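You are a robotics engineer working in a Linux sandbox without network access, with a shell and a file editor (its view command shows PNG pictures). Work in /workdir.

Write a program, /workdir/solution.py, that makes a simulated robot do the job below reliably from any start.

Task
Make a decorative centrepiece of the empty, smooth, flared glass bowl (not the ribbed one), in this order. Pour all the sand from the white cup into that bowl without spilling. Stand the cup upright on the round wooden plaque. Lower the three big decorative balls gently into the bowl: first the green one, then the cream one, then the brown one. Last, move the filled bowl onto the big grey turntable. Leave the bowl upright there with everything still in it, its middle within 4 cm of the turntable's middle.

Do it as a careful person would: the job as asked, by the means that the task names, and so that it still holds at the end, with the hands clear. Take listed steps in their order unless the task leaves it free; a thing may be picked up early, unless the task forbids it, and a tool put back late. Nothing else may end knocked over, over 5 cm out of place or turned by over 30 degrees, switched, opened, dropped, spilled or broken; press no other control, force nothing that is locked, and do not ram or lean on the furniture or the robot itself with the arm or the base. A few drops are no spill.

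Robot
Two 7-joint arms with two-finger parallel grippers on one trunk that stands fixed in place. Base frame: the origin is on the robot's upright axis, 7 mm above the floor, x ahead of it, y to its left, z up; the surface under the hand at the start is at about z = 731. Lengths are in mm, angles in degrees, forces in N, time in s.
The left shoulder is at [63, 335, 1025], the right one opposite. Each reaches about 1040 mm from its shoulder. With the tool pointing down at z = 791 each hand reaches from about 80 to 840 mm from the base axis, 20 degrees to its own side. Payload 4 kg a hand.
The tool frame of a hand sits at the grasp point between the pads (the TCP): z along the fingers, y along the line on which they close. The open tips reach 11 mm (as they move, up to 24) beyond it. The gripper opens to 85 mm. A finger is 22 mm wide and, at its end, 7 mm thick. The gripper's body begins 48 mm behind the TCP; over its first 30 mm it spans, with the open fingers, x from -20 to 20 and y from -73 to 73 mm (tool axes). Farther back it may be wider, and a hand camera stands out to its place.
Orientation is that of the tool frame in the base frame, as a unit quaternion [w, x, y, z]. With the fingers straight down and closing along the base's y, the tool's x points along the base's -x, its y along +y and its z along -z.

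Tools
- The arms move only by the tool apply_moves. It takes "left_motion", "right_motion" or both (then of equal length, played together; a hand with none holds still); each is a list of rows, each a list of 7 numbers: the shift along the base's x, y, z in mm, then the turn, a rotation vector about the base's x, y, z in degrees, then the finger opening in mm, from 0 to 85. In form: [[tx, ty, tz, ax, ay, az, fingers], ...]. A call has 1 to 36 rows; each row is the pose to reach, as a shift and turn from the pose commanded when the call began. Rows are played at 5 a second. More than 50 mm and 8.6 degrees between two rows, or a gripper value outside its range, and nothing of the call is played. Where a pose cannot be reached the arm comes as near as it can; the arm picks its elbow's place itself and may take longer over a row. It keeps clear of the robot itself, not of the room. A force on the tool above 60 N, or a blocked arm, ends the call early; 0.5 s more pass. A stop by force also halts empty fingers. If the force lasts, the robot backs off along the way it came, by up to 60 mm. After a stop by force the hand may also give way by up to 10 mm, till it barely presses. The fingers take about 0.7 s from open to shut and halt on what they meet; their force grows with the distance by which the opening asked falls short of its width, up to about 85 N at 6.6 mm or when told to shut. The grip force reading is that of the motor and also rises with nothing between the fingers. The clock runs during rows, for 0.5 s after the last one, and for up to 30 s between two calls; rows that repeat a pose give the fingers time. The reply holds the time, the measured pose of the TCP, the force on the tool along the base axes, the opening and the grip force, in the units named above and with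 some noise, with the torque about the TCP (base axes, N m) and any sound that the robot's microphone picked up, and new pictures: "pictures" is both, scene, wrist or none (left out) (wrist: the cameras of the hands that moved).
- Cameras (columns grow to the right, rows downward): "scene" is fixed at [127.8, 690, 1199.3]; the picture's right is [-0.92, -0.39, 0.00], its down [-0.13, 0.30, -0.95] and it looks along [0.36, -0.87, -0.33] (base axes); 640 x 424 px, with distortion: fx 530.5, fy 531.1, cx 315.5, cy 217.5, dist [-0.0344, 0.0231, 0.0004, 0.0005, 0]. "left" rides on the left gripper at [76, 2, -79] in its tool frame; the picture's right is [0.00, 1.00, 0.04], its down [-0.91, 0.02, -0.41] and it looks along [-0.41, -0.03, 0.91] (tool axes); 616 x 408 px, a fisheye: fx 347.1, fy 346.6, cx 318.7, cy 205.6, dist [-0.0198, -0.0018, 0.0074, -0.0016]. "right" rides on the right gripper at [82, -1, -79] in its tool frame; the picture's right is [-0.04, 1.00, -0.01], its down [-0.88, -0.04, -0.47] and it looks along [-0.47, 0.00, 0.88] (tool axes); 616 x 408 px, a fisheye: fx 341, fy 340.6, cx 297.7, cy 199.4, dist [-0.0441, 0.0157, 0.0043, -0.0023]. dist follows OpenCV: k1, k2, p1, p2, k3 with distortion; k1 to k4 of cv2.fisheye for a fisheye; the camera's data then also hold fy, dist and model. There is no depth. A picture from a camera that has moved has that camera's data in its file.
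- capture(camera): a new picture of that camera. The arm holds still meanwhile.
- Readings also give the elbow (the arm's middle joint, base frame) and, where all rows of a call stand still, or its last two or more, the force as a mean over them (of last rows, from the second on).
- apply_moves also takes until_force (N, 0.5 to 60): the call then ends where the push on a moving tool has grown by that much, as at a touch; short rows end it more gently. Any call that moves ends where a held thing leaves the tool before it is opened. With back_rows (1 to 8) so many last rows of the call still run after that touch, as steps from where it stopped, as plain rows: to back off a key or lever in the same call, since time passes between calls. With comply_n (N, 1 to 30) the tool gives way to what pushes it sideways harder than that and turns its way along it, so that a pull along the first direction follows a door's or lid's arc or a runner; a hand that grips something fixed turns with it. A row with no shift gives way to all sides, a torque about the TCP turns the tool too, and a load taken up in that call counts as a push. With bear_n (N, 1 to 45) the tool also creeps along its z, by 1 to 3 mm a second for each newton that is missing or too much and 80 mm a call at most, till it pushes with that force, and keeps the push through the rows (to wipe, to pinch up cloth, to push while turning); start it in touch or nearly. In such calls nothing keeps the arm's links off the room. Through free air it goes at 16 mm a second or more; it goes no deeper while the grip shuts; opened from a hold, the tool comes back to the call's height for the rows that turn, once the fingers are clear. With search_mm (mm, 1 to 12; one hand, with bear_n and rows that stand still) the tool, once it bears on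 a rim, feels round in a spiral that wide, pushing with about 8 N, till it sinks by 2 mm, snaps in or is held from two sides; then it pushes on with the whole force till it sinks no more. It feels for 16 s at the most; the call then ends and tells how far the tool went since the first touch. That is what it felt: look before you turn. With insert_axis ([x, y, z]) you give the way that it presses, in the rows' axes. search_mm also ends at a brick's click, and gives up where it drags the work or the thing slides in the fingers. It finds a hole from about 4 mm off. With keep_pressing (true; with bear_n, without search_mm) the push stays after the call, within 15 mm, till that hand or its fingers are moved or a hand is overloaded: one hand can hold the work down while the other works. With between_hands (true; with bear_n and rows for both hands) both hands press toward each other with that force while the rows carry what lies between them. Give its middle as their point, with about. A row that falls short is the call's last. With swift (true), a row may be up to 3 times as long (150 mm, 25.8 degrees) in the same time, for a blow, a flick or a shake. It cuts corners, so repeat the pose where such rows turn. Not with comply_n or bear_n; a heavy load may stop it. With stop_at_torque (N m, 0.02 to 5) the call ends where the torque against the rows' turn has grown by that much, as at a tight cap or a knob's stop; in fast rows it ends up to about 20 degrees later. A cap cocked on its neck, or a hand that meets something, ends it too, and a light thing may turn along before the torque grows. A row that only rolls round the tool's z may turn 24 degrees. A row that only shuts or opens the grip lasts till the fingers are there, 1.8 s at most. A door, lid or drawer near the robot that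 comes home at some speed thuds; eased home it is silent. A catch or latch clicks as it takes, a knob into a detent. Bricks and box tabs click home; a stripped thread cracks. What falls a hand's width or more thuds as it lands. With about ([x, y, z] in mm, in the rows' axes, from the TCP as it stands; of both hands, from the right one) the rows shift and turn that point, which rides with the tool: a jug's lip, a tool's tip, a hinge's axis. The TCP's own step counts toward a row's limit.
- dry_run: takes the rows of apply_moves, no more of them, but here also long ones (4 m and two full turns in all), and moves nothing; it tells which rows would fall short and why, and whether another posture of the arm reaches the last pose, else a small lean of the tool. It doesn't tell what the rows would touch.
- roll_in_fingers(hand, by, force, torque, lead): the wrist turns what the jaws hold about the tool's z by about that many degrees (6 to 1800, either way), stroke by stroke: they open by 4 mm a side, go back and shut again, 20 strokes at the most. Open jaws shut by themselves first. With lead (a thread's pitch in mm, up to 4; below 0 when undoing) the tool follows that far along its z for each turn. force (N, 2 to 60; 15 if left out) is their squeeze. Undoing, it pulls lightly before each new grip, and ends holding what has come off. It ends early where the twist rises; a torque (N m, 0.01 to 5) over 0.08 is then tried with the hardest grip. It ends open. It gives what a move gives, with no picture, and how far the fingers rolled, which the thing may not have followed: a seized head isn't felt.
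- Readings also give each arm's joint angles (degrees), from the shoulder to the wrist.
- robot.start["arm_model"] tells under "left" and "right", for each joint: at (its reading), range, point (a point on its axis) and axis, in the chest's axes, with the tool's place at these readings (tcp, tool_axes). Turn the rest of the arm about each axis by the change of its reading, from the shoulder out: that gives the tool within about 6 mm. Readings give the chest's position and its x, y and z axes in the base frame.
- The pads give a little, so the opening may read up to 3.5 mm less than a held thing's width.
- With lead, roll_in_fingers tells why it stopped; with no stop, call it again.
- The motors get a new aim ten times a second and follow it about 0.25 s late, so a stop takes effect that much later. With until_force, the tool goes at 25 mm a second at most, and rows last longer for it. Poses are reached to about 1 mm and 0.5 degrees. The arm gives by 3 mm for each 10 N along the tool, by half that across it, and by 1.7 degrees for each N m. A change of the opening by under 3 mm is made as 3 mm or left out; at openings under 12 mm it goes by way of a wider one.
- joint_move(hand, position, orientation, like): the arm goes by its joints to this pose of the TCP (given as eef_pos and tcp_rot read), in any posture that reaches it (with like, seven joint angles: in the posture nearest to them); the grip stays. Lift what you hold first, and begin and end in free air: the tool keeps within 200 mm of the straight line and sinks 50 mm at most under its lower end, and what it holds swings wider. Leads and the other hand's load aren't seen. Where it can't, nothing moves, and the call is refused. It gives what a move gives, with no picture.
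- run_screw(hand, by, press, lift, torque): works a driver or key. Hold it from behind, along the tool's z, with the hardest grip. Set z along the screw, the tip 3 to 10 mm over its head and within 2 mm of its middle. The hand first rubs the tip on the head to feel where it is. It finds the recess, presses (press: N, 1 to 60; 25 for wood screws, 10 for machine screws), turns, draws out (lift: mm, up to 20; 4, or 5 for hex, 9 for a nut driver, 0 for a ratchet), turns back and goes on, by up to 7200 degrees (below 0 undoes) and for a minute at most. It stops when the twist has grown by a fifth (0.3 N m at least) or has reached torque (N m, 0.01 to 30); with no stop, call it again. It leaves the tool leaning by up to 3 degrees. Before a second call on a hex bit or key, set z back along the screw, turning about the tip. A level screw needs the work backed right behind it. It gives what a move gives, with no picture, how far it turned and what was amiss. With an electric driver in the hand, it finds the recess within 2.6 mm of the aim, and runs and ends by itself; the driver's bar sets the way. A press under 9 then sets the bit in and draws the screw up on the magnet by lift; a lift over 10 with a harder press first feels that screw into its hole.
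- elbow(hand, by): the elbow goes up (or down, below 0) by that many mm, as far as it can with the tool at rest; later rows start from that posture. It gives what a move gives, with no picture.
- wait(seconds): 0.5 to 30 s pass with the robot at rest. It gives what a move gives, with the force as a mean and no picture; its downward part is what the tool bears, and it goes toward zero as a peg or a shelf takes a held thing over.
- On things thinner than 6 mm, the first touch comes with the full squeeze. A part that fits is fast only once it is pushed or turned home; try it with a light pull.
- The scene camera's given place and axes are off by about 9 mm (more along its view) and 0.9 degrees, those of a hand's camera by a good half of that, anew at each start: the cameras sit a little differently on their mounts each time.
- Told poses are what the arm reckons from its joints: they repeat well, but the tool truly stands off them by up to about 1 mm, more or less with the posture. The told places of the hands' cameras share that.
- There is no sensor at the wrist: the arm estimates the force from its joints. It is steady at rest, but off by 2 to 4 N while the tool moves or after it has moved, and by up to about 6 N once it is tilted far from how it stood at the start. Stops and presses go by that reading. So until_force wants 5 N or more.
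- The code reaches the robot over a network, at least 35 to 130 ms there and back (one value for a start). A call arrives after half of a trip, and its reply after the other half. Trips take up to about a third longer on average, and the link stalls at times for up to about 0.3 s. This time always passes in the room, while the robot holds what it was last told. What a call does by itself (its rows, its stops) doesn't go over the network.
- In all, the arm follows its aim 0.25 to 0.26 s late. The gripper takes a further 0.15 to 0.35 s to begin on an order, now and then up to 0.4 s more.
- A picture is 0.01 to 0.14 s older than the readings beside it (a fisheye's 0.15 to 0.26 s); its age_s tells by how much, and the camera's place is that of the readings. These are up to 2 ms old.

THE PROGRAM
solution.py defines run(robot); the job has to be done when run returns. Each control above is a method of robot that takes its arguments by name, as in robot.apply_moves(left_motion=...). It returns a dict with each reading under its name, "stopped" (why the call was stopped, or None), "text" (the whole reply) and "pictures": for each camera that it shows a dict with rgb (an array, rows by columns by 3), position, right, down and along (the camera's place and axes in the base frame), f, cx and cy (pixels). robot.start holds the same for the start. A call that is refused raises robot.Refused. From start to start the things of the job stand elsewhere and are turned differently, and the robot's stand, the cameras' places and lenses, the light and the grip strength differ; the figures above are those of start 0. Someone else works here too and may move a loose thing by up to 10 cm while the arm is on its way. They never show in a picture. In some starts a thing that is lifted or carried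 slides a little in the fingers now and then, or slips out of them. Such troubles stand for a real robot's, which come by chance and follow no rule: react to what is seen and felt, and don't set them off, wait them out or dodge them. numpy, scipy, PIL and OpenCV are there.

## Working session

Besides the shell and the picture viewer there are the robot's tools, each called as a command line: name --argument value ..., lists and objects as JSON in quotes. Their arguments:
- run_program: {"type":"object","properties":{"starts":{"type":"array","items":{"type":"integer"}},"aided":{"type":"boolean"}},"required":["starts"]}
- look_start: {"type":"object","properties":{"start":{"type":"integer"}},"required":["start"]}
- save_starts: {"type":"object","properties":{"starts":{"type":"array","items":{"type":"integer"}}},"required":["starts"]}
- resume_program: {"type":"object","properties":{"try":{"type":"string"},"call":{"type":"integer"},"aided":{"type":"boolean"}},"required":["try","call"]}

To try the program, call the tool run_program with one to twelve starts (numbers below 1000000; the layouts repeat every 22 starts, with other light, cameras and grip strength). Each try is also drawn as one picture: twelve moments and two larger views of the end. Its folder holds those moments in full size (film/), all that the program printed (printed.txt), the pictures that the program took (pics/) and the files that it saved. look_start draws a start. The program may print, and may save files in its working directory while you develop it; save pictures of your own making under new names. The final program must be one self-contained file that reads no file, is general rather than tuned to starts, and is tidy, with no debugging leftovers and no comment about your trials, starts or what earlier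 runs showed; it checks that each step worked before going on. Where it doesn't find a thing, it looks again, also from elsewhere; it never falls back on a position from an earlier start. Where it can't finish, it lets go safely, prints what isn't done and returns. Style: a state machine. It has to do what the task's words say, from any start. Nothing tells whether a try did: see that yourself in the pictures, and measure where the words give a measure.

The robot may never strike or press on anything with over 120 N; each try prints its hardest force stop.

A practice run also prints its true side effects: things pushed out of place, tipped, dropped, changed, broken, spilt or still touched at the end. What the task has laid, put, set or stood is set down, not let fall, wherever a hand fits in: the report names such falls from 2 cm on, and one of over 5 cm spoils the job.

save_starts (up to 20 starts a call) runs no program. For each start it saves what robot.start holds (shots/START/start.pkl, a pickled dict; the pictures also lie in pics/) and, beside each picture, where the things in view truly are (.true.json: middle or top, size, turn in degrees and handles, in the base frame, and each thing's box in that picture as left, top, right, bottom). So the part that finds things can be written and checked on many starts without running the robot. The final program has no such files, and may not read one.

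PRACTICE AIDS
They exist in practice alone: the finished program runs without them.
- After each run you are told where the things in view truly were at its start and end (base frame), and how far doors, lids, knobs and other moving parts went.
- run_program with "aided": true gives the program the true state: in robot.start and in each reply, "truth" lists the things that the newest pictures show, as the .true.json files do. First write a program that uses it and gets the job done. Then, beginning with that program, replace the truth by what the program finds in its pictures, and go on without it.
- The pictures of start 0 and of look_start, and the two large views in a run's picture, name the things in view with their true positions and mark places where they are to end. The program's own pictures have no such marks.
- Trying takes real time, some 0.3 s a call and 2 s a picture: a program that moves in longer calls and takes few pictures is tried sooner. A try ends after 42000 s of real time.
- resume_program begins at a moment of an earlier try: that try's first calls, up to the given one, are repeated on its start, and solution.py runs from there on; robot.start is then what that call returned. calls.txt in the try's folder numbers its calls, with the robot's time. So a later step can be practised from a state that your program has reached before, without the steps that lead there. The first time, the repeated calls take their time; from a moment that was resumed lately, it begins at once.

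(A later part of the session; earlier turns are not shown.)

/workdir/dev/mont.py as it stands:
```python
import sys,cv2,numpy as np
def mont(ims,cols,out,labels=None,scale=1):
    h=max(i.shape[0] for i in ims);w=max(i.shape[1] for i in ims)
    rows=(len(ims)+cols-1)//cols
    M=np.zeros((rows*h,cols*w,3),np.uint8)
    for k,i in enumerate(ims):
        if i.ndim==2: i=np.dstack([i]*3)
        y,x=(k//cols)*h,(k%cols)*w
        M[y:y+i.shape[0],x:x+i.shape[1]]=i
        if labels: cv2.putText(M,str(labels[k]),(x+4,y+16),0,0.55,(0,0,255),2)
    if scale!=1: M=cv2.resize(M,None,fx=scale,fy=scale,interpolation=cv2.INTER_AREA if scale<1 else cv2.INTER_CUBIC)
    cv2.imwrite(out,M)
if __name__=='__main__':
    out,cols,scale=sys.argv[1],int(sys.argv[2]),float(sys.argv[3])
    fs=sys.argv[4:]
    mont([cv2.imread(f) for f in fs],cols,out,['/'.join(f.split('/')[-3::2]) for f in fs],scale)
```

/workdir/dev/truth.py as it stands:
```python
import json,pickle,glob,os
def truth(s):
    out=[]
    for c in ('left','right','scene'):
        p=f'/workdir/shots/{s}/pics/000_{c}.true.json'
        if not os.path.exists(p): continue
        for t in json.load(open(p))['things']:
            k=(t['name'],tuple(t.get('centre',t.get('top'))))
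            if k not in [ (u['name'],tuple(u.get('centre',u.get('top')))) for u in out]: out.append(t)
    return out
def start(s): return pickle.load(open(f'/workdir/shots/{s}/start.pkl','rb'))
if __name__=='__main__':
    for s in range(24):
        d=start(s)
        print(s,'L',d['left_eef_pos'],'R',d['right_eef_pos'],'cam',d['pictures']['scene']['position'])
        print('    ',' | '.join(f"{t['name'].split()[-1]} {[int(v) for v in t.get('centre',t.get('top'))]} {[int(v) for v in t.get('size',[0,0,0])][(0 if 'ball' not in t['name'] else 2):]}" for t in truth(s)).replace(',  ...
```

View /workdir/v/a.png

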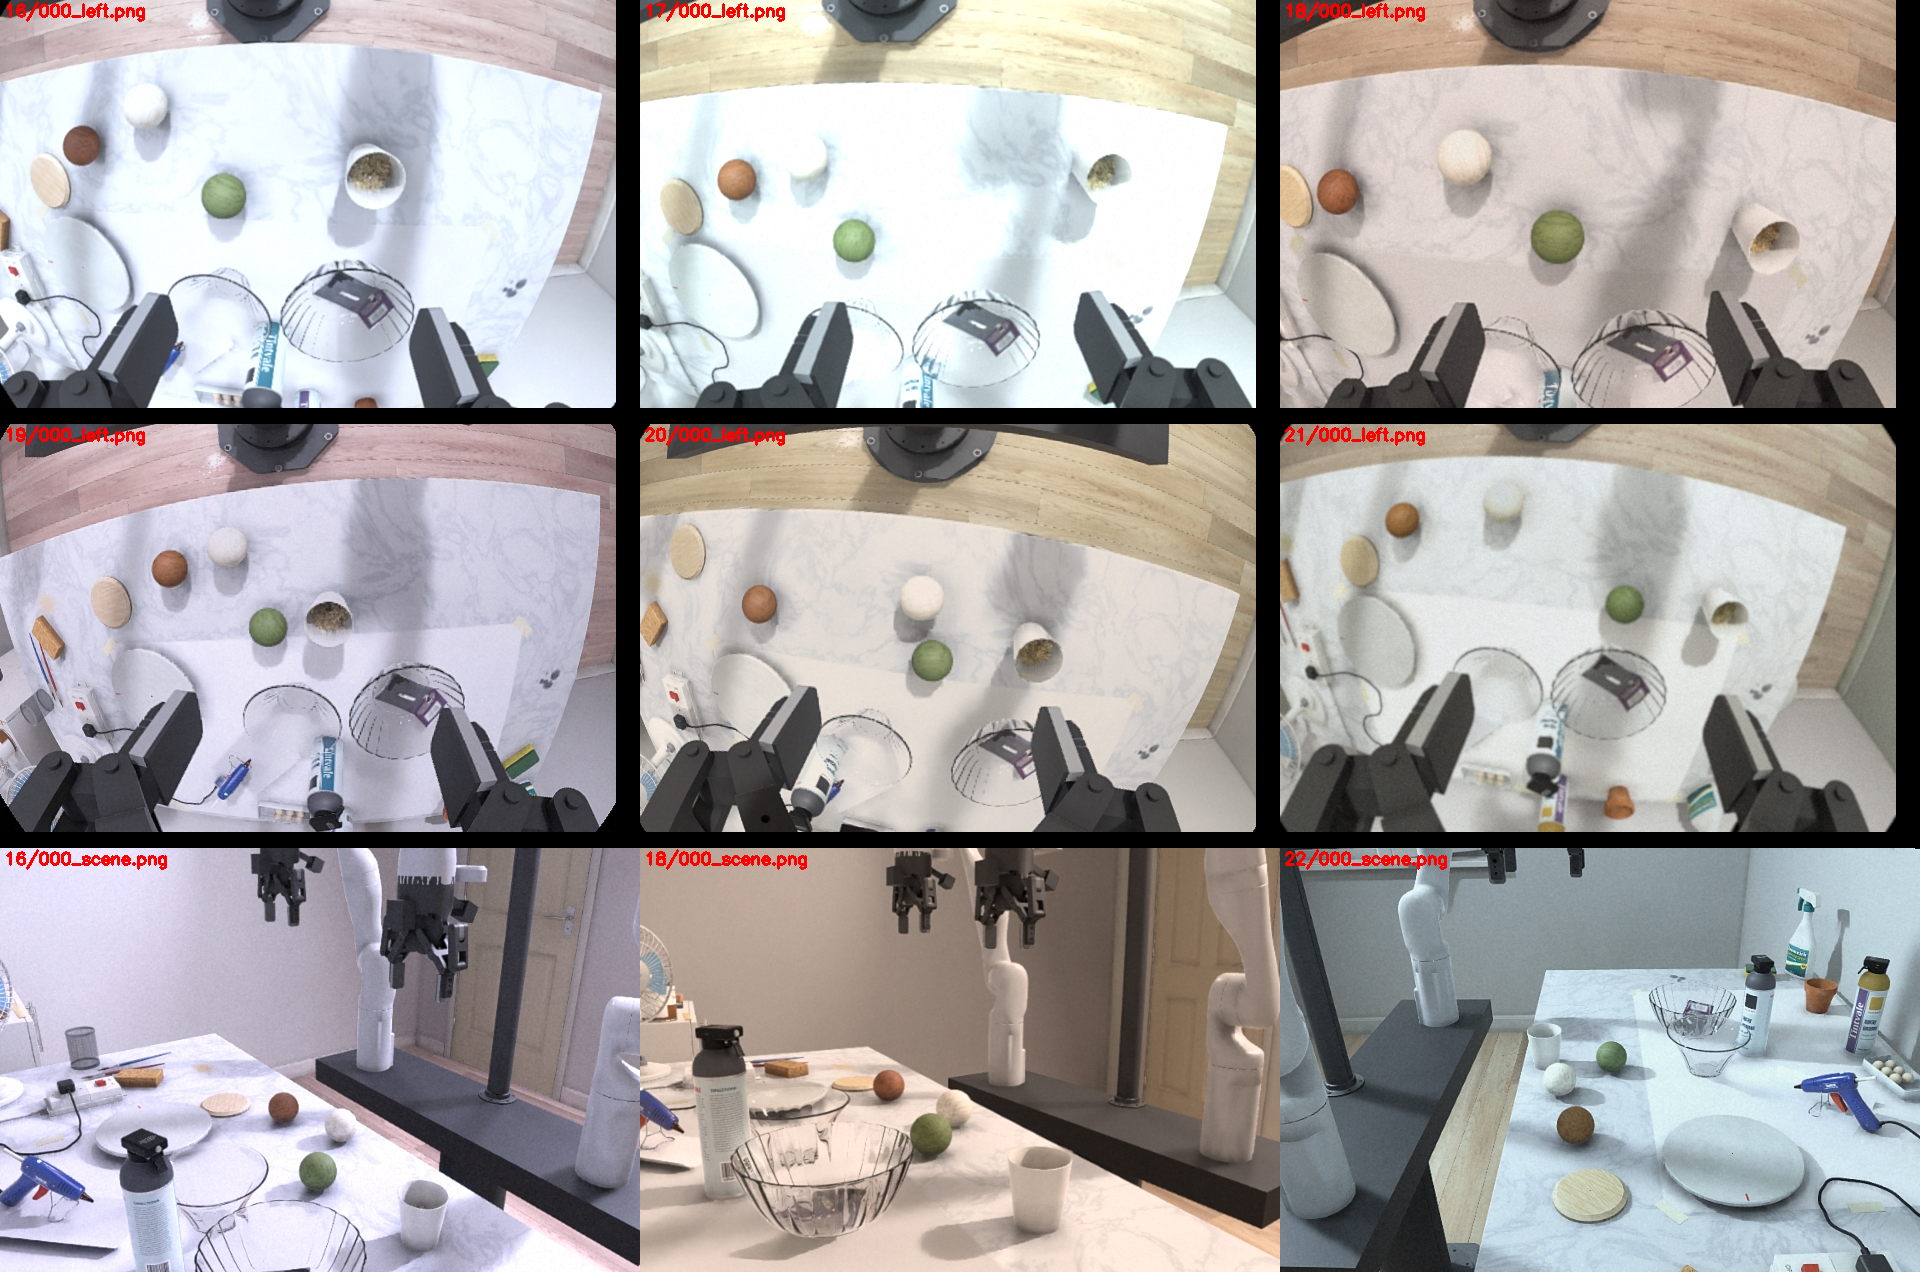

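run_program --starts '[0]' --aided true

```text
start 0: the program ran to its end; ended at 23 s after 23 calls; force stops 0; side effects: none; picture: runs/003_start0/film.png
truly, at the start (base frame, mm): sand cup middle [356.0, 110.0, 773.0], turned -59.0 degrees; flared bowl middle [702.0, 85.0, 777.0], turned -89.0 degrees; round wooden plaque middle [468.0, -310.0, 737.0], turned 144.0 degrees; decorative ball middle [499.0, 85.0, 764.0], turned -19.0 degrees; decorative ball middle [397.0, -9.0, 764.0], turned -86.0 degrees; decorative ball middle [438.0, -167.0, 764.0], turned -60.0 degrees; turntable top [699.0, -238.0, 757.0], turned -89.0 degrees
truly, at the end (base frame, mm): sand cup middle [356.0, 110.0, 773.0], turned -59.0 degrees; flared bowl middle [702.0, 85.0, 777.0], turned -89.0 degrees; round wooden plaque middle [468.0, -310.0, 737.0], turned 144.0 degrees; decorative ball middle [499.0, 85.0, 764.0], turned -19.0 degrees; decorative ball middle [397.0, -9.0, 764.0], turned -86.0 degrees; decorative ball middle [438.0, -167.0, 764.0], turned -60.0 degrees; turntable top [699.0, -238.0, 757.0], turned -89.0 degrees; turntable plate middle [699.0, -238.0, 753.0], turned to 0.0 degrees (shut 0.0, open 360.0); painting turntable middle [699.0, -238.0, 739.0], turned -89.0 degrees; outlet switch middle [749.0, -497.0, 769.0], turned to 14.0 degrees (shut -14.0, open 14.0); loaded glue stick middle [942.0, -109.0, 820.0], slid to 29.2 (shut 0.0, open 97.0); sanding block middle [616.0, -523.0, 746.0], turned -44.0 degrees; glue gun middle [924.0, -91.0, 761.0], turned -44.0 degrees; glue gun plug middle [824.0, -495.0, 771.0], turned -89.0 degrees; ribbed bowl middle [695.0, 291.0, 774.0], turned -89.0 degrees; glue gun trigger middle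 [926.0, -93.0, 768.0], turned to -0.0 degrees (shut 0.0, open 18.0)
truly, parts that move: black can trigger turns from 0 (shut) to 17 (open) degrees: -0 at the start, -0 to -0 on the way, -0 at the end; loaded glue stick slides from 0 (shut) to 97 (open) mm: 29.2 at the start, 29.2 to 29.2 on the way, 29.2 at the end; wire stand turns from 0 (shut) to 60 (open) degrees: 0 at the start, 0 to 0 on the way, 0 at the end; glue gun trigger turns from 0 (shut) to 18 (open) degrees: -0 at the start, -0 to -0 on the way, -0 at the end; turntable plate turns from 0 (shut) to 360 (open) degrees: 0 at the start, 0 to 0 on the way, 0 at the end; outlet switch turns from -14 (shut) to 14 (open) degrees: 14 at the start, 14 to 14 on the way, 14 at the end
vot': [820.0, 192.0, 936.0], 'now': -0.0, 'shut_open': [0.0, 17.0]}, {'name': 'black spray paint can', 'centre': [823.0, 172.0, 842.0], 'size': [64.0, 64.0, 221.0], 'yaw': -81.0, 'tilt': 0, 'foot_top_z': [731.0, 953.0]}, {'name': 'ribbed bowl', 'centre': [695.0, 291.0, 774.0], 'size': [210.0, 210.0, 85.0], 'yaw': -89.0, 'tilt': 0, 'foot_top_z': [731.0, 817.0]}, {'name': 'bag of wooden balls', 'centre': [702.0, 312.0, 748.0], 'corners': [[760.0, 344.0, 772.0], [697.0, 376.0, 776.0], [639.0, 269.0, 745.0], [702.0, 236.0, 741.0]], 'top_z': 777.0, 'own_corners': [[639.0, 269.0, 745.0], [702.0, 236.0, 741.0], [760.0, 344.0, 772.0], [697.0, 376.0, 776.0]], 'lies_open': 0.86}, {'name': 'sheet of paper', 'centre': [899.0, -36.0, 733.0], 'corners': [[1020.0, -55.0, 748.0], [860.0, 81.0, 746.0], [774.0, -22.0, 732.0], [935.0, -156.0, 732.0]], 'top_z': 748.0, 'own_corners': [[860.0, 81.0, 746.0], [774.0, -22.0, 732.0], [935.0, -156.0, 732.0], [1020.0, -55.0, 748.0]], 'lies_open': 1.0}, {'name': 'loaded glue stick', 'centre': [942.0, -109.0,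 820.0], 'moves': 'slides', 'axis': [-0.63, 0.6, -0.48], 'now': 29.2, 'shut_open': [0.0, 97.0]}, {'name': 'wire stand', 'centre': [905.0, -73.0, 746.0], 'moves': 'turns', 'axis': [-0.69, -0.72, 0.0], 'pivot': [905.0, -73.0, 780.0], 'now': 0.0, 'shut_open': [0.0, 60.0]}, {'name': 'glue gun', 'centre': [924.0, -91.0, 761.0], 'size': [157.0, 30.0, 113.0], 'yaw': -44.0, 'tilt': 29, 'foot_top_z': [674.0, 849.0]}, {'name': 'glue gun trigger', 'centre': [926.0, -93.0, 768.0], 'moves': 'turns', 'axis': [-0.69, -0.72, 0.0], 'pivot': [915.0, -83.0, 782.0], 'now': -0.0, 'shut_open': [0.0, 18.0]}]}
{'stopped': None, 'text': 'taken', 'taken': ''} dict_keys(['left'])
left [672.  85. 907.] [671.9, 85.1, 906.9] [21.3, 55.9, -1.2, 42.3, 1.0, 81.9, 157.9] None 4.0
left [572.  85. 887.] [571.4, 84.3, 887.0] [33.3, 31.9, 0.9, 101.0, 27.5, 28.2, 125.1] None 6.0
left [562.  25. 867.] [562.2, 24.6, 867.0] [76.2, 48.2, 39.1, 99.5, 32.6, 27.5, 80.3] None 7.8
left [406. 110. 973.] [406.0, 110.3, 973.1] [34.7, 17.8, 3.1, 99.3, -1.0, 62.8, 148.6] None 10.0
left [356. 110. 883.] [355.9, 110.0, 883.0] [37.1, 20.9, 0.8, 115.0, -0.4, 44.3, 143.8] None 11.5
left [356. 240. 863.] [355.0, 230.8, 865.4] [-33.9, 123.3, -157.4, 132.4, 73.2, 117.5, 175.4] None 16.6
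left [356. 240. 863.] [354.7, 230.4, 865.6] [-33.8, 123.2, -157.3, 132.4, 73.1, 117.5, 175.4] None 18.7
right [ 649. -238.  957.] [649.4, -237.4, 956.3] [-5.8, 47.9, -35.2, 57.2, 25.5, 81.7, 156.5] None 22.6
```

```bash
cd /workdir && ls runs/003_start0 runs/003_start0/pics; cut -c1-1500 runs/003_start0/printed.txt | sed -n '1p;3,5p'; sed -n 6p runs/003_start0/printed.txt | cut -c1-1300; head -5 runs/003_start0/calls.txt | cut -c1-200; python3 dev/mont.py v/a.png 3 1 $(ls runs/003_start0/pics/*.png | grep -v 000_ | tail -12)
```

```text
runs/003_start0:
calls.txt
film
film.png
pics
printed.txt
solution.py

runs/003_start0/pics:
000_left.json
000_left.png
000_right.json
000_right.png
000_scene.json
000_scene.png
003_left.json
003_left.png
003_scene.json
003_scene.png
004_left.json
004_left.png
006_left.json
006_left.png
008_left.json
008_left.png
011_left.json
011_left.png
013_left.json
013_left.png
015_left.json
015_left.png
018_left.json
018_left.png
019_scene.json
019_scene.png
022_left.json
022_left.png
023_scene.json
023_scene.png
025_right.json
025_right.png
['Refused', 'start']
{'stopped': None, 'text': 'left hand would fall short: row 2 (row 2: joint 4, 6 at its end (1 is at the shoulder); short by 562.0 mm and 0.0 degrees; no clear posture reaches the last pose from here)', 'left hand would fall short': 'row 2 (row 2: joint 4, 6 at its end (1 is at the shoulder); short by 562.0 mm and 0.0 degrees; no clear posture reaches the last pose from here)', 'truth': [{'name': 'sand cup', 'centre': [356.0, 110.0, 773.0], 'size': [74.0, 72.0, 83.0], 'yaw': -59.0, 'tilt': 0, 'foot_top_z': [731.0, 814.0]}, {'name': 'flared bowl', 'centre': [702.0, 85.0, 777.0], 'size': [175.0, 175.0, 91.0], 'yaw': -89.0, 'tilt': 0, 'foot_top_z': [731.0, 823.0]}, {'name': 'round wooden plaque',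 'centre': [468.0, -310.0, 737.0], 'size': [117.0, 117.0, 12.0], 'yaw': 144.0, 'tilt': 0, 'foot_top_z': [731.0, 743.0]}, {'name': 'decorative ball', 'centre': [499.0, 85.0, 764.0], 'size': [66.0, 66.0, 66.0], 'yaw': -19.0, 'tilt': 0, 'foot_top_z': [731.0, 797.0]}, {'name': 'decorative ball', 'centre': [397.0, -9.0, 764.0], 'size': [66.0, 66.0, 66.0], 'yaw': -86.0, 'tilt': 0, 'foot_top_z': [731.0, 797.0]}, {'name': 'decorative ball', 'centre': [438.0, -167.0, 764.0], 'size': [66.0, 66.0, 66.0], 'yaw': -60.0, 'tilt': 0, 'foot_top_z': [731.0, 797.0]}, {'name': 'turntable', 'top': [699.0, -238.0, 757.0], 'size': [214.0, 214.0], 'yaw': -89.0}], 'pictures': {}}
{'stopped': None, 'text': 'every row is in reach', 'every row is in reach': '', 'truth': [{'name': 'sand cup', 'centre': [356.0, 110.0, 773.0], 'size': [74.0, 72.0, 83.0], 'yaw': -59.0, 'tilt': 0, 'foot_top_z': [731.0, 814.0]}, {'name': 'flared bowl', 'centre': [702.0, 85.0, 777.0], 'size': [175.0, 175.0, 91.0], 'yaw': -89.0, 'tilt': 0, 'foot_top_z': [731.0, 823.0]}, {'name': 'round wooden plaque', 'centre': [468.0, -310.0, 737.0], 'size': [117.0, 117.0, 12.0], 'yaw': 144.0, 'tilt': 0, 'foot_top_z': [731.0, 743.0]}, {'name': 'decorative ball', 'centre': [499.0, 85.0, 764.0], 'size': [66.0, 66.0, 66.0], 'yaw': -19.0, 'tilt': 0, 'foot_top_z': [731.0, 797.0]}, {'name': 'decorative ball', 'centre': [397.0, -9.0, 764.0], 'size': [66.0, 66.0, 66.0], 'yaw': -86.0, 'tilt': 0, 'foot_top_z': [731.0, 797.0]}, {'name': 'decorative ball', 'centre': [438.0, -167.0, 764.0], 'size': [66.0, 66.0, 66.0], 'yaw': -60.0, 'tilt': 0, 'foot_top_z': [731.0, 797.0]}, {'name': 'turntable', 'top': [699.0, -238.0, 757.0], 'size': [214.0, 214.0], 'yaw': -89.0}], 'pictures': {}}
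left [ 652.   85. 1027.] [651.7, 85.3, 1027.1] [22.3, 51.9, 0.0, 28.6, 0.0, 99.7, 157.6] None 2.5
{'stopped': None, 'text': "clock: 2.5\nleft_eef_pos: [651.7, 85.3, 1027.1]\nleft_tcp_rot: [-0.001, 0.0, 1.0, 0.0]\nleft_ft_force: [0.8, -0.9, 0.9]\nleft_wrist_torque: [0.09, 0.16, -0.07]\nleft_opening: 85.1\nleft_gripper_force: 0.0\nleft_joint angles: [22.3, 51.9, 0.0, 28.6, 0.0, 99.7, 157.6]\nleft_elbow: [368.1, 209.1, 1284.9]\nright_eef_pos: [423.6, -178.4, 1123.6]\nright_tcp_rot: [0.0, 0.0, 1.0, 0.0]\nright_ft_force: [-1.2, 0.3, -0.9]\nright_wrist_torque: [-0.08, -0.16, 0.03]\nright_opening: 85.1\nright_gripper_force: 0.0\nright_joint angles: [-9.9, 15.3, -44.1, 78.9, 10.6, 90.0, 146.9]\nright_elbow: [163.9, -355.0, 1432.1]\nleft joints allow a turn about the tool's z of: [20.0, -340.0]\nchest position: [-0.0, -0.0, 1024.9]\nchest axes: [[1.0, 0.0, 0.0], [0.0, 1.0, 0.0], [0.0, 0.0, 1.0]]", 'clock': 2.5, 'left_eef_pos': [651.7, 85.3, 1027.1], 'left_tcp_rot': [-0.001, 0.0, 1.0, 0.0], 'left_ft_force': [0.8, -0.9, 0.9], 'left_wrist_torque': [0.09, 0.16, -0.07], 'left_opening': 85.1, 'left_gripper_force': 0.0, 'left_joint angles': [22.3, 51.9, 0.0, 28.6, 0.0, 99.7, 157.6], 'left_elbow': [368.1, 209.1, 1284.9], 'right_eef_pos': [423.6, -178.4, 1123.6], 'right_tcp_rot': [0.0, 0.0, 1.0, 0.0], 'right_ft_force': [-1.2, 0.3, -0.9], 'right_wrist_torque': [-0.08, -0.16, 0.03], 'right_openi
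1 0.1 s dry_run
2 0.1 s dry_run
3 2.5 s apply_moves
4 2.7 s capture
5 4.0 s apply_moves
```

View /workdir/v/a.png

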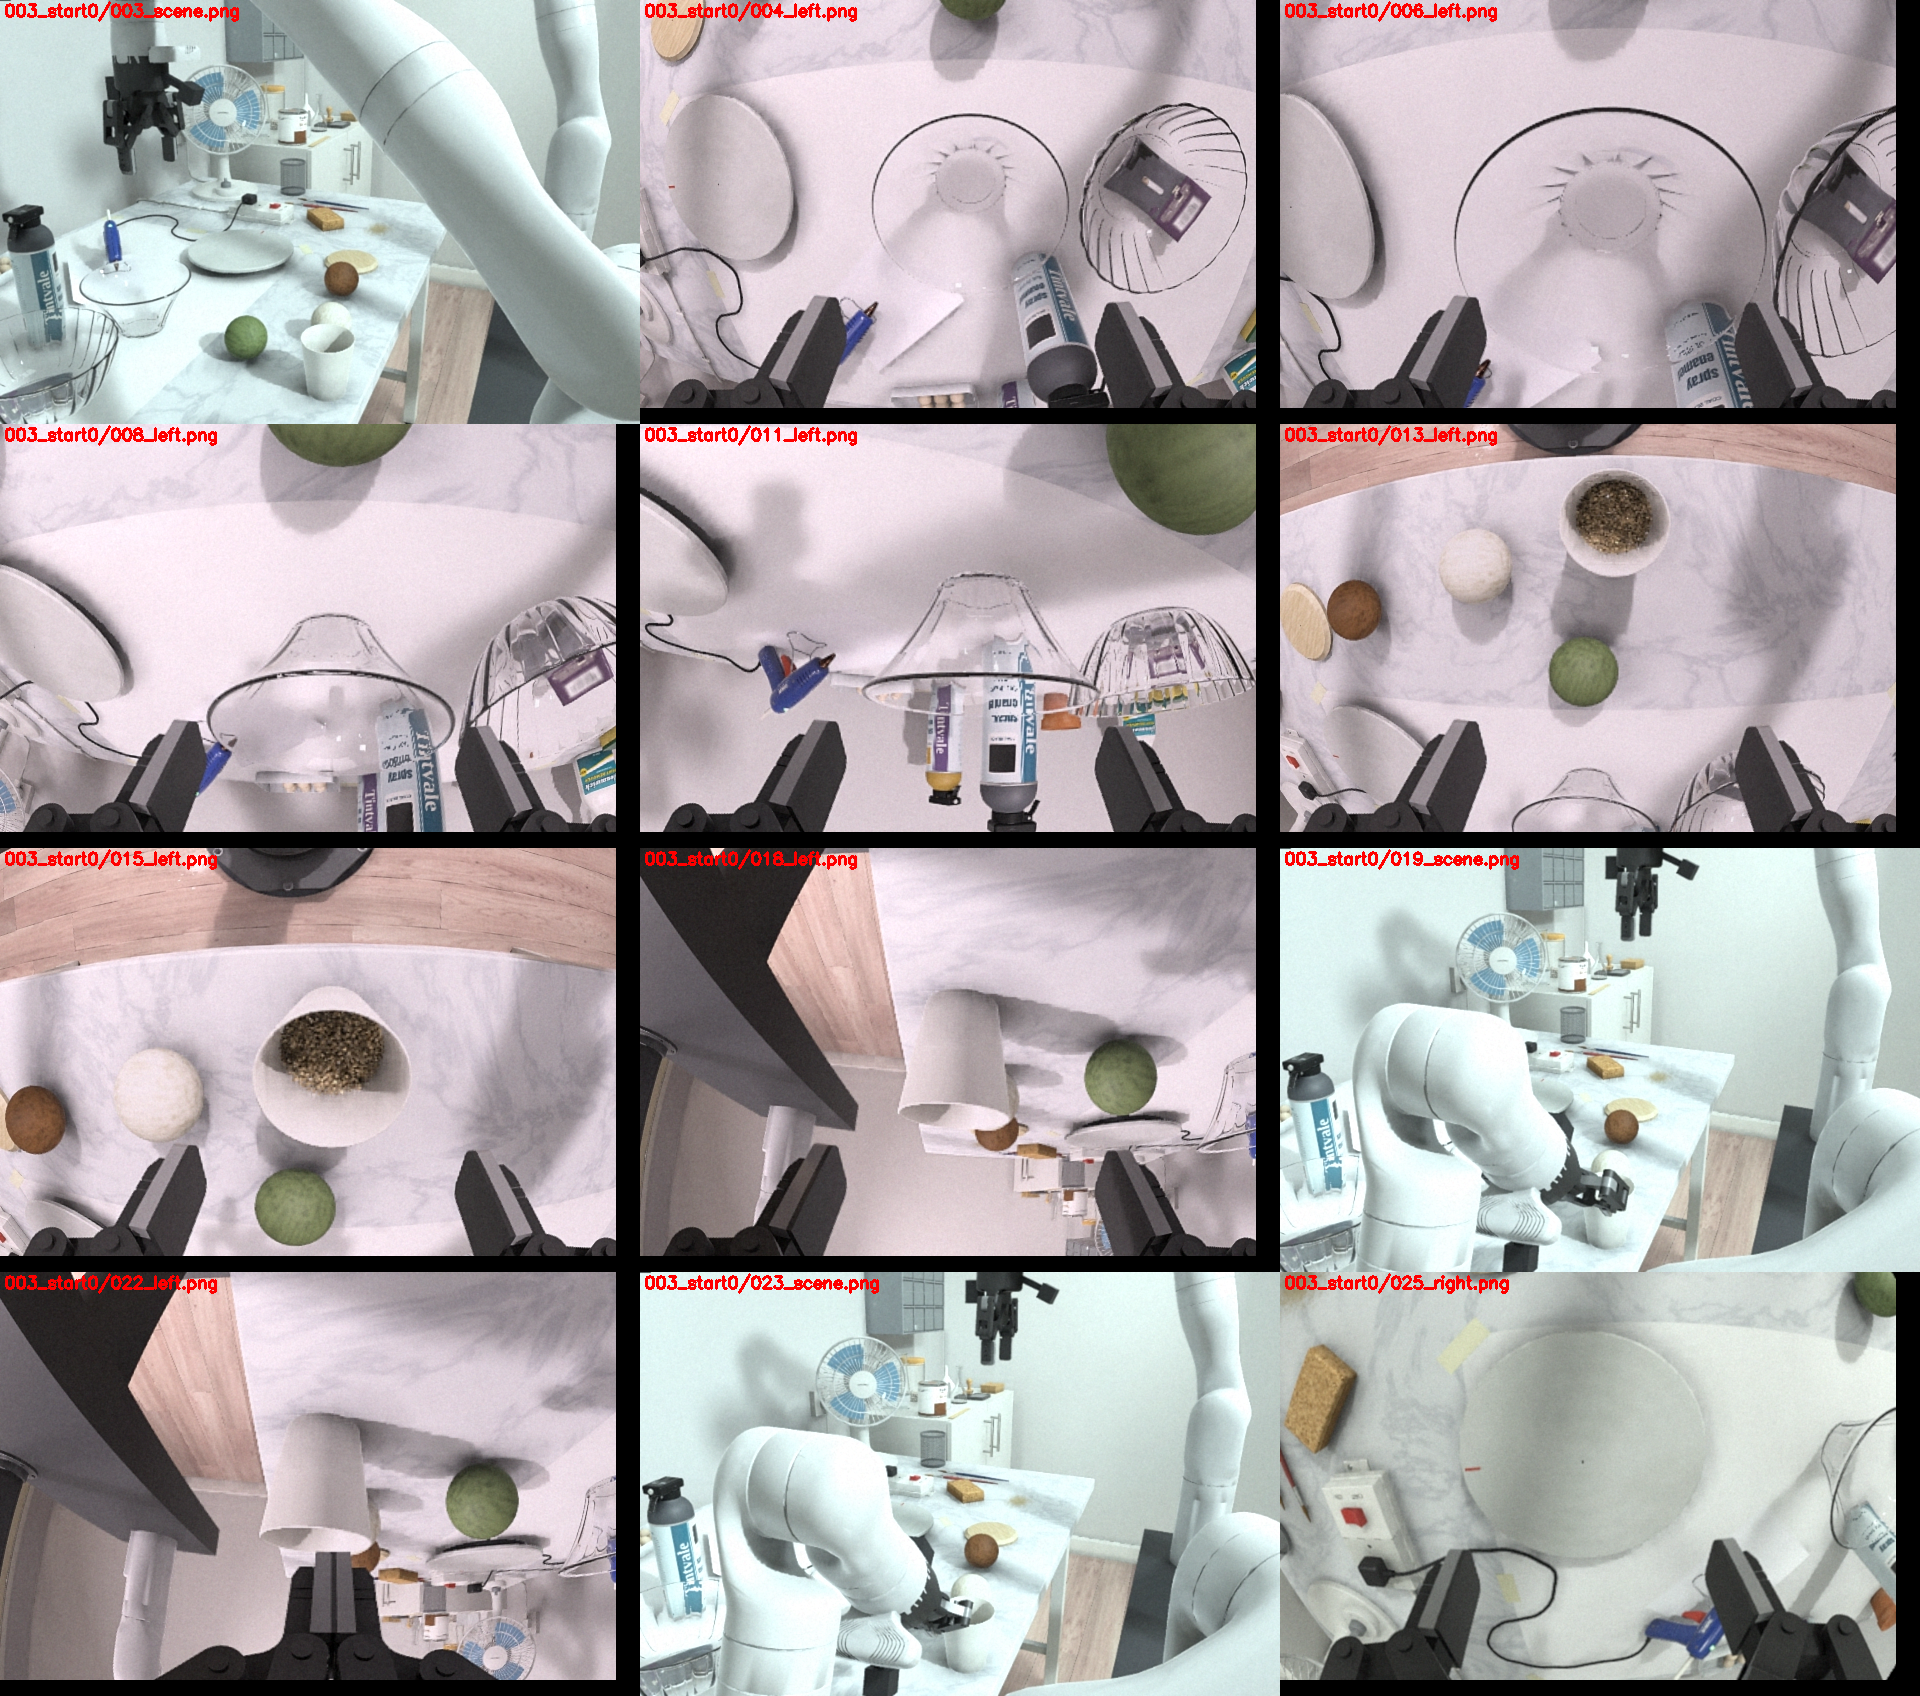

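```bash
cd /workdir && cat > dev/kin0.py <<'EOF'
import numpy as np, sys
sys.path.insert(0,'/workdir/dev')
from truth import start
from scipy.spatial.transform import Rotation as Rot
def rot(axis,a):
    x,y,z=axis;c,s=np.cos(a),np.sin(a);C=1-c
    return np.array([[c+x*x*C,x*y*C-z*s,x*z*C+y*s],[y*x*C+z*s,c+y*y*C,y*z*C-x*s],[z*x*C-y*s,z*y*C+x*s,c+z*z*C]])
class Kin:
    def __init__(s,st,h):
        m=st['arm_model'][h];c=np.array(st['chest position'])
        s.q0=np.radians(m['at']);s.lim=np.radians(m['range']);s.P=np.array(m['point'])+c;s.A=np.array(m['axis']);s.A/=np.linalg.norm(s.A,axis=1)[:,None]
        s.t=np.array(m['tcp'])+c;s.R=np.array(m['tool_axes']).T
    def fk(s,q):
        R=np.eye(3);t=np.zeros(3);P=[];A=[]
        for i in range(7):
            p=R@s.P[i]+t;P.append(p);A.append(R@s.A[i])
            R=R@rot(s.A[i],q[i]-s.q0[i]);t=p-R@s.P[i]
        return R@s.t+t,R@s.R,np.array(P),np.array(A)
    def step(s,q,p,R,W=np.ones(7)):
        for it in range(5):
            t,Rc,P,A=s.fk(q)
            e=np.r_[(p-t)/1000,Rot.from_matrix(R@Rc.T).as_rotvec()*0.3]
            J=np.vstack([np.cross(A,t-P).T/1000,A.T*0.3])*W
            q=np.clip(q+W*(J.T@np.linalg.solve(J@J.T+1e-5*np.eye(6),e)),*s.lim.T)
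        return q
def ori(az,tilt): return Rot.from_euler('z',az,degrees=True)*Rot.from_euler('y',-tilt,degrees=True)*Rot.from_quat([0,1,0,0])
if __name__=='__main__':
  st=start(0)
  for h,seq in (('left',[([652,85,1027],0,0,[22.3, 51.9, 0.0, 28.6, 0.0, 99.7, 157.6]),([672,85,907],0,0,[21.3, 55.9, -1.2, 42.3, 1.0, 81.9, 157.9]),([572,85,887],0,25,[33.3, 31.9, 0.9, 101.0, 27.5, 28.2, 125.1]),([562,25,867],20,45,[76.2, 48.2, 39.1, 99.5, 32.6, 27.5, 80.3]),([406,110,973],0,0,[34.7, 17.8, 3.1, 99.3, -1.0, 62.8, 148.6]),([356,110,883],0,0,[37.1, 20.9, 0.8, 115.0, -0.4, 44.3, 143.8])]),('right',[([649,-238,957],0,0,[-5.8, 47.9, -35.2, 57.2, 25.5, 81.7, 156.5])])):
    k=Kin(st,h);q=k.q0.copy();p=k.t;R=Rot.from_matrix(k.R)
    for p1,az,ti,obs in seq:
        w=(ori(az,ti)*R.inv()).as_rotvec()
        for u in np.linspace(0,1,30): q=k.step(q,p+(np.array(p1)-p)*u,(Rot.from_rotvec(w*u)*R).as_matrix())
        print(np.degrees(q).round(1),obs); q=np.radians(obs);p=np.array(p1,float);R=ori(az,ti)
        print('   fk err',(k.fk(q)[0]-p).round(1))
EOF
python3 dev/kin0.py
cat > dev/cam0.py <<'EOF'
import numpy as np, json, cv2
def load(p):
    d=json.load(open(p+'.json')); d['rgb']=cv2.imread(p+'.png')[:,:,::-1].copy(); return d
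def rays(d,uv):
    K=np.array([[d['f'],0,d['cx']],[0,d['fy'],d['cy']],[0,0,1]])
    u=cv2.fisheye.undistortPoints(np.array(uv,float).reshape(-1,1,2),K,np.array(d['dist'])).reshape(-1,2)
    v=np.c_[u,np.ones(len(u))]@np.array([d['right'],d['down'],d['along']]);return v/np.linalg.norm(v,axis=1)[:,None]
def proj(d,P):
    K=np.array([[d['f'],0,d['cx']],[0,d['fy'],d['cy']],[0,0,1]])
    c=(P.reshape(-1,3)-d['position'])@np.array([d['right'],d['down'],d['along']]).T
    return cv2.fisheye.distortPoints((c[:,:2]/c[:,2:]).reshape(-1,1,2),K,np.array(d['dist'])).reshape(P.shape[:-1]+(2,))
def side(d,c,z0,W=110,H=130,k=4):
    v=np.array(c)-d['position'][:2];v/=np.linalg.norm(v);t=np.array([v[1],-v[0]])
    a,z=np.meshgrid(np.arange(-W,W,1/k),np.arange(H-20,-20,-1/k))
    P=np.dstack([c[0]+a*t[0],c[1]+a*t[1],z0+z]);uv=proj(d,P).astype(np.float32)
    im=cv2.remap(d['rgb'][:,:,::-1].copy(),uv[...,0],uv[...,1],cv2.INTER_CUBIC)
    for x in range(-W,W,10):
        for zz in range(-10,H-20,10): cv2.circle(im,((x+W)*k,(H-20-zz)*k),2 if x%50==0 and zz%50==0 else 1,(0,0,255),-1)
    return im
if __name__=='__main__':
    a=side(load('runs/003_start0/pics/011_left'),[702,85],731);b=side(load('runs/003_start0/pics/018_left'),[356,110],731,W=60)
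    cv2.imwrite('v/a.png',np.hstack([a,b])); print(load('runs/003_start0/pics/011_left')['position'],load('runs/003_start0/pics/018_left')['position'])
EOF
python3 dev/cam0.py
```

```text
[ 22.5  51.7   0.7  28.9  -0.5  99.3 157.8] [22.3, 51.9, 0.0, 28.6, 0.0, 99.7, 157.6]
   fk err [-0.3  0.8  0. ]
[ 2.160e+01  5.580e+01 -2.000e-01  4.240e+01  1.000e-01  8.180e+01
  1.582e+02] [21.3, 55.9, -1.2, 42.3, 1.0, 81.9, 157.9]
   fk err [-0.2  0.2 -0.2]
[ 40.5  32.1  11.7 101.3  15.1  26.5 135.9] [33.3, 31.9, 0.9, 101.0, 27.5, 28.2, 125.1]
   fk err [-0.1 -1.7  0.9]
[74.1 47.  35.5 99.6 37.9 28.6 76.3] [76.2, 48.2, 39.1, 99.5, 32.6, 27.5, 80.3]
   fk err [ 0.4  0.1 -0. ]
[ 34.9  17.9   3.5  99.1  -1.2  63.  149. ] [34.7, 17.8, 3.1, 99.3, -1.0, 62.8, 148.6]
   fk err [-0.4 -0.1 -0.2]
[ 38.   20.8   2.  115.1  -1.   44.1 144.6] [37.1, 20.9, 0.8, 115.0, -0.4, 44.3, 143.8]
   fk err [-0.9  0.1 -0.3]
[ -5.9  47.7 -35.1  57.6  25.5  81.4 156.4] [-5.8, 47.9, -35.2, 57.2, 25.5, 81.7, 156.5]
   fk err [ 0.6  0.4 -0.1]
[459.2, -12.8, 868.7] [344.4, 339.3, 871.9]
```

View /workdir/v/a.png

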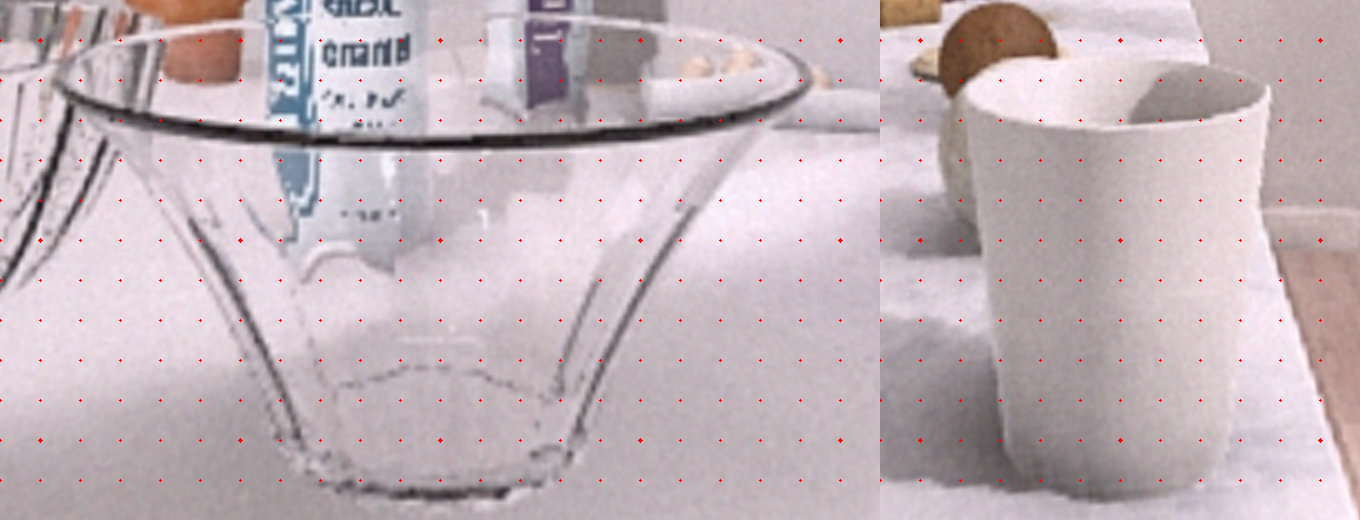

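```bash
cd /workdir && cat > dev/m_motion.py <<'EOF'
import cv2
import numpy as np
from scipy import ndimage
from scipy.optimize import least_squares
from scipy.spatial.transform import Rotation

HANDS = ("left", "right")
UP = np.array([0.0, 0.0, 1.0])
OPEN = 85.0


# ---------------------------------------------------------------- geometry

def norm(v):
    return np.linalg.norm(v, axis=-1)


def unit(v):
    return v / np.maximum(norm(v), 1e-9)[..., None]


def turn(axis, degrees):
    """Rotation matrix for a turn about a unit axis."""
    return cv2.Rodrigues(np.radians(degrees) * np.asarray(axis, float))[0]


def rotvec(rot):
    """Rotation vector of a rotation matrix, in degrees."""
    return Rotation.from_matrix(rot).as_rotvec(degrees=True)


def heading(degrees):
    """Level unit vector(s) at an azimuth."""
    a = np.radians(degrees)
    return np.stack([np.cos(a), np.sin(a), np.zeros_like(a)], -1)


def azimuth(v):
    return np.degrees(np.arctan2(v[..., 1], v[..., 0]))


def wrap(degrees):
    return (degrees + 180.0) % 360.0 - 180.0


def at_height(p, z):
    return np.array([p[0], p[1], z], float)


def tool_axes(az, lean, roll=0.0):
    """Fingers leaning from straight down toward azimuth az; at roll 0 the camera is on that side."""
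    return turn(UP, az) @ turn([0, 1, 0], -lean) @ np.diag([1.0, -1.0, -1.0]) @ turn(UP, roll)


def resample(poses, step, angle):
    """Rows along a chain of poses that start and end softly, at most step mm and angle degrees apart."""
    turns = [rotvec(b[1] @ a[1].T) for a, b in zip(poses, poses[1:])]
    spans = [max(norm(b[0] - a[0]) / step, norm(w) / angle, 1e-6) for a, b, w in zip(poses, poses[1:], turns)]
    marks = np.r_[0.0, np.cumsum(spans)]
    count = 1
    while True:
        pace = np.minimum(1.0, np.minimum(np.arange(1, count + 1), np.arange(count, 0, -1)) / 3.0)
        if pace.sum() >= marks[-1]:
            break
        count += 1
    rows = []
    for s in np.cumsum(pace) * marks[-1] / pace.sum():
        i = min(np.searchsorted(marks, s) - 1, len(spans) - 1)
        u = (s - marks[i]) / spans[i]
        rows.append((poses[i][0] + u * (poses[i + 1][0] - poses[i][0]), turn(turns[i], u) @ poses[i][1]))
    return rows


# ---------------------------------------------------------------- arms

class Kinematics:
    """Joint model of one arm; angles in degrees."""

    def __init__(self, start, hand):
        model = start["arm_model"][hand]
        origin, axes = np.array(start["chest position"]), np.array(start["chest axes"])
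        self.zero = np.array(model["at"])
        self.low, self.high = np.array(model["range"]).T
        self.points = np.array(model["point"]) @ axes + origin
        self.axes = unit(np.array(model["axis"]) @ axes)
        self.tcp = np.array(model["tcp"]) @ axes + origin
        self.tool = (np.array(model["tool_axes"]) @ axes).T
        self.shoulder = at_height(self.points[0], self.points[1][2])
        self.side_offset = self.forward(np.array([0, 30, 0, 90, 0, 60, 0.0]))[0][1] - self.shoulder[1]

    def forward(self, q):
        """TCP, tool axes, and the points and axes of the joints."""
        rot, shift, points, axes = np.eye(3), np.zeros(3), [], []
        for point, axis, angle in zip(self.points, self.axes, q - self.zero):
            points.append(rot @ point + shift)
            axes.append(rot @ axis)
            rot = rot @ turn(axis, angle)
            shift = points[-1] - rot @ point
        return rot @ self.tcp + shift, rot @ self.tool, np.array(points), np.array(axes)

    def track(self, q, pose, free=np.ones(7), rounds=6):
        """Least joint change from q that reaches the pose, and by how many mm it still misses."""
        for _ in range(rounds):
            tcp, rot, points, axes = self.forward(q)
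            error = np.r_[pose[0] - tcp, 300 * np.radians(rotvec(pose[1] @ rot.T))]
            if norm(error) < 0.3:
                break
            jac = np.vstack([np.cross(axes, tcp - points).T, 300 * axes.T]) * free
            change = np.degrees(jac.T @ np.linalg.solve(jac @ jac.T + 30 * np.eye(6), error))
            q = np.clip(q + change / max(1.0, np.abs(change).max() / 25), self.low, self.high)
        return q, norm(error)

    def outward(self, p):
        """Azimuth of the arm's own upright plane when the TCP is at p."""
        d = np.asarray(p)[:2] - self.shoulder[:2]
        return azimuth(d) - np.degrees(np.arcsin(np.clip(self.side_offset / norm(d), -1, 1)))

    def margin(self, q):
        return np.minimum(q - self.low, self.high - q).min()

    def posture(self, pose, bends=(60, -60)):
        """Elbow-up joint angles for a pose with the most room to the joints' ends, or None."""
        wrist = pose[0] - norm(self.tcp - self.points[5]) * pose[1][:, 2]
        best = None
        for bend in bends:
            q = np.array([self.outward(wrist) * self.axes[0][2], 35, 0, 95, 0, bend, 0.0])
            x = self.forward(q)[1].T @ pose[1][:, 0]
            q[6] = np.clip(azimuth(x) * (self.axes[6] @ self.tool[:, 2]), -150, 150)
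            q, miss = self.track(q, pose, free=np.array([1, 1, 0, 1, 1, 1, 1.0]), rounds=25)
            q, miss = self.track(q, pose) if miss < 40 else (q, miss)
            room = min(self.margin(q), 40) - 0.1 * abs(q[4])
            if miss < 1 and self.margin(q) > 4 and (best is None or room > best[0]):
                best = room, q
        return None if best is None else best[1]


class Arm:
    """One arm, moved by absolute poses (position, tool axes)."""

    def __init__(self, link, hand):
        self.link, self.hand = link, hand
        self.kin = Kinematics(link.robot.start, hand)
        self.fingers = OPEN

    def read(self, name):
        return np.array(self.link.readings[f"{self.hand}_{name}"], float)

    @property
    def pose(self):
        return self.read("eef_pos"), Rotation.from_quat(np.roll(self.read("tcp_rot"), -1)).as_matrix()

    def planar(self, p, lean, roll=0.0):
        """The pose at p with the fingers leaning outward in the arm's own plane."""
        return np.array(p, float), tool_axes(self.kin.outward(p), lean, roll)

    def rows(self, poses):
        p, rot = self.pose
        return [[*map(float, q - p), *map(float, rotvec(r @ rot.T)), float(self.fingers)] for q, r in poses]

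    def move(self, *poses, step=45.0, angle=7.5, **options):
        """Go through the poses in straight lines; returns why the robot stopped early, or None."""
        path = resample([self.pose, *poses], step, angle)
        while True:
            part = path if len(path) <= 36 else resample([self.pose, *path[:30]], step, angle)[:36]
            reply = self.link.call("apply_moves", **{f"{self.hand}_motion": self.rows(part)}, **options)
            if reply["stopped"] or part is path:
                return reply["stopped"]
            path = resample([self.pose, *path[30:]], step, angle)

    def set_fingers(self, opening, rows=1):
        self.fingers = float(np.clip(opening, 0, OPEN))
        self.link.call("apply_moves", **{f"{self.hand}_motion": [[0] * 6 + [self.fingers]] * rows})

    def jump(self, pose, q=None):
        """Go by the joints through free air into the elbow-up posture of a pose."""
        q = self.kin.posture(pose) if q is None else q
        quat = np.roll(Rotation.from_matrix(pose[1]).as_quat(), 1)
        return self.link.call("joint_move", hand=self.hand, position=pose[0].tolist(),
                              orientation=quat.tolist(), like=q.tolist())["stopped"]


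class Link:
    """The robot's calls, with the newest readings kept."""

    def __init__(self, robot):
        self.robot = robot
        self.readings = dict(robot.start)

    def call(self, name, **arguments):
        reply = getattr(self.robot, name)(**arguments)
        self.readings.update(reply)
        return reply
EOF
cat > dev/e1.py <<'EOF'

def run(robot):
    link=Link(robot); L=Arm(link,'left'); R=Arm(link,'right')
    def T(n): return [t for t in link.readings['truth'] if t['name']==n]
    def st(tag,a,why=None):
        print(tag,why,a.pose[0],'q',a.read('joint angles'),'F',a.read('ft_force'),a.read('wrist_torque'),'op',a.read('opening'),a.read('gripper_force'),link.readings['clock'],[l for l in link.readings['text'].split('\n') if not l.startswith(('left','right','chest','clock'))])
    def tr(*ns):
        print('     ',[(n[-4:],t['centre'],t['tilt']) for n in ns for t in T(n)])
    def cap(*cs):
        for c in cs: link.call('capture',camera=c)
    cup=T('sand cup')[0]; bowl=T('flared bowl')[0]; pl=T('round wooden plaque')[0]; tt=T('turntable')[0]
    balls=[np.array(b['centre']) for b in T('decorative ball')]; D=T('decorative ball')[0]['size'][0]
    z0,ztop=cup['foot_top_z']; rim=at_height(bowl['centre'],bowl['foot_top_z'][1]); rc=cup['size'][0]/2
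    print(L.kin.side_offset,R.kin.side_offset)
    az=R.kin.outward(rim)
    st('obs',R,R.jump(R.planar(rim-heading(az)*190+UP*170,65)))
    h=25; g=at_height(cup['centre'],ztop-h)
    Rg=tool_axes(-90,60); g=g-5*Rg[:,2]
    q=L.kin.posture((g-70*Rg[:,2]+UP*100,Rg),bends=(-60,)); print(q)
    st('pre',L,L.jump((g-70*Rg[:,2]+UP*100,Rg),q)); cap('left')
    st('pre2',L,L.move((g-70*Rg[:,2],Rg))); cap('left')
    st('in',L,L.move((g,Rg),step=20)); cap('left','scene')
    for o in (78,75,72,69,66):
        L.set_fingers(o,3); st('grip',L,o)
    tr('sand cup')
    st('lift',L,L.move((g+UP*110,Rg),step=25)); cap('left'); tr('sand cup')
    axis=Rg.T@UP; mouth=Rg.T@(at_height(cup['centre'],ztop)-g)
    def pour(roll,lean):
        Rp=tool_axes(L.kin.outward(rim),lean,roll); a=Rp@axis
        d=unit(-UP+a*a[2]) if a[2]<0.99 else 0*UP
        lip=Rp@mouth+rc*d*min(1,abs(roll)/50)
        return at_height(rim-lip,rim[2]+95),Rp
    st('over',L,L.move(pour(0,60),step=30,angle=5)); cap('left','right'); tr('sand cup')
    for r in (45,60,75,90,105,120,135,150):
        lean=60+25*min(1,r/120)
        st('roll',L,(r,np.degrees(np.arccos((pour(r,lean)[1]@axis)[2])),L.move(pour(r,lean),angle=3))); cap('left','right'); tr('sand cup')
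    cap('scene')
    st('back',L,L.move(*[pour(r,60+25*min(1,r/120)) for r in (120,90,60,30,0)])); tr('sand cup')
    top=at_height(pl['centre'],pl['foot_top_z'][1]+ztop-z0)
    Rp=tool_axes(L.kin.outward(top),60); p=top-Rp@mouth
    st('carry',L,L.move(L.planar(L.pose[0]-[130,0,20],60),(p+UP*100,Rp))); cap('left')
    st('down',L,L.move((p+UP*10,Rp)))
    st('touch',L,L.move((p-UP*10,Rp),step=2,until_force=6)); tr('sand cup')
    L.set_fingers(85); st('off',L,L.move((p-60*Rp[:,2],Rp),(p-60*Rp[:,2]+UP*150,Rp))); cap('left'); tr('sand cup')
EOF
cat dev/m_motion.py dev/e1.py > solution.py
```

```text
(no output)
```

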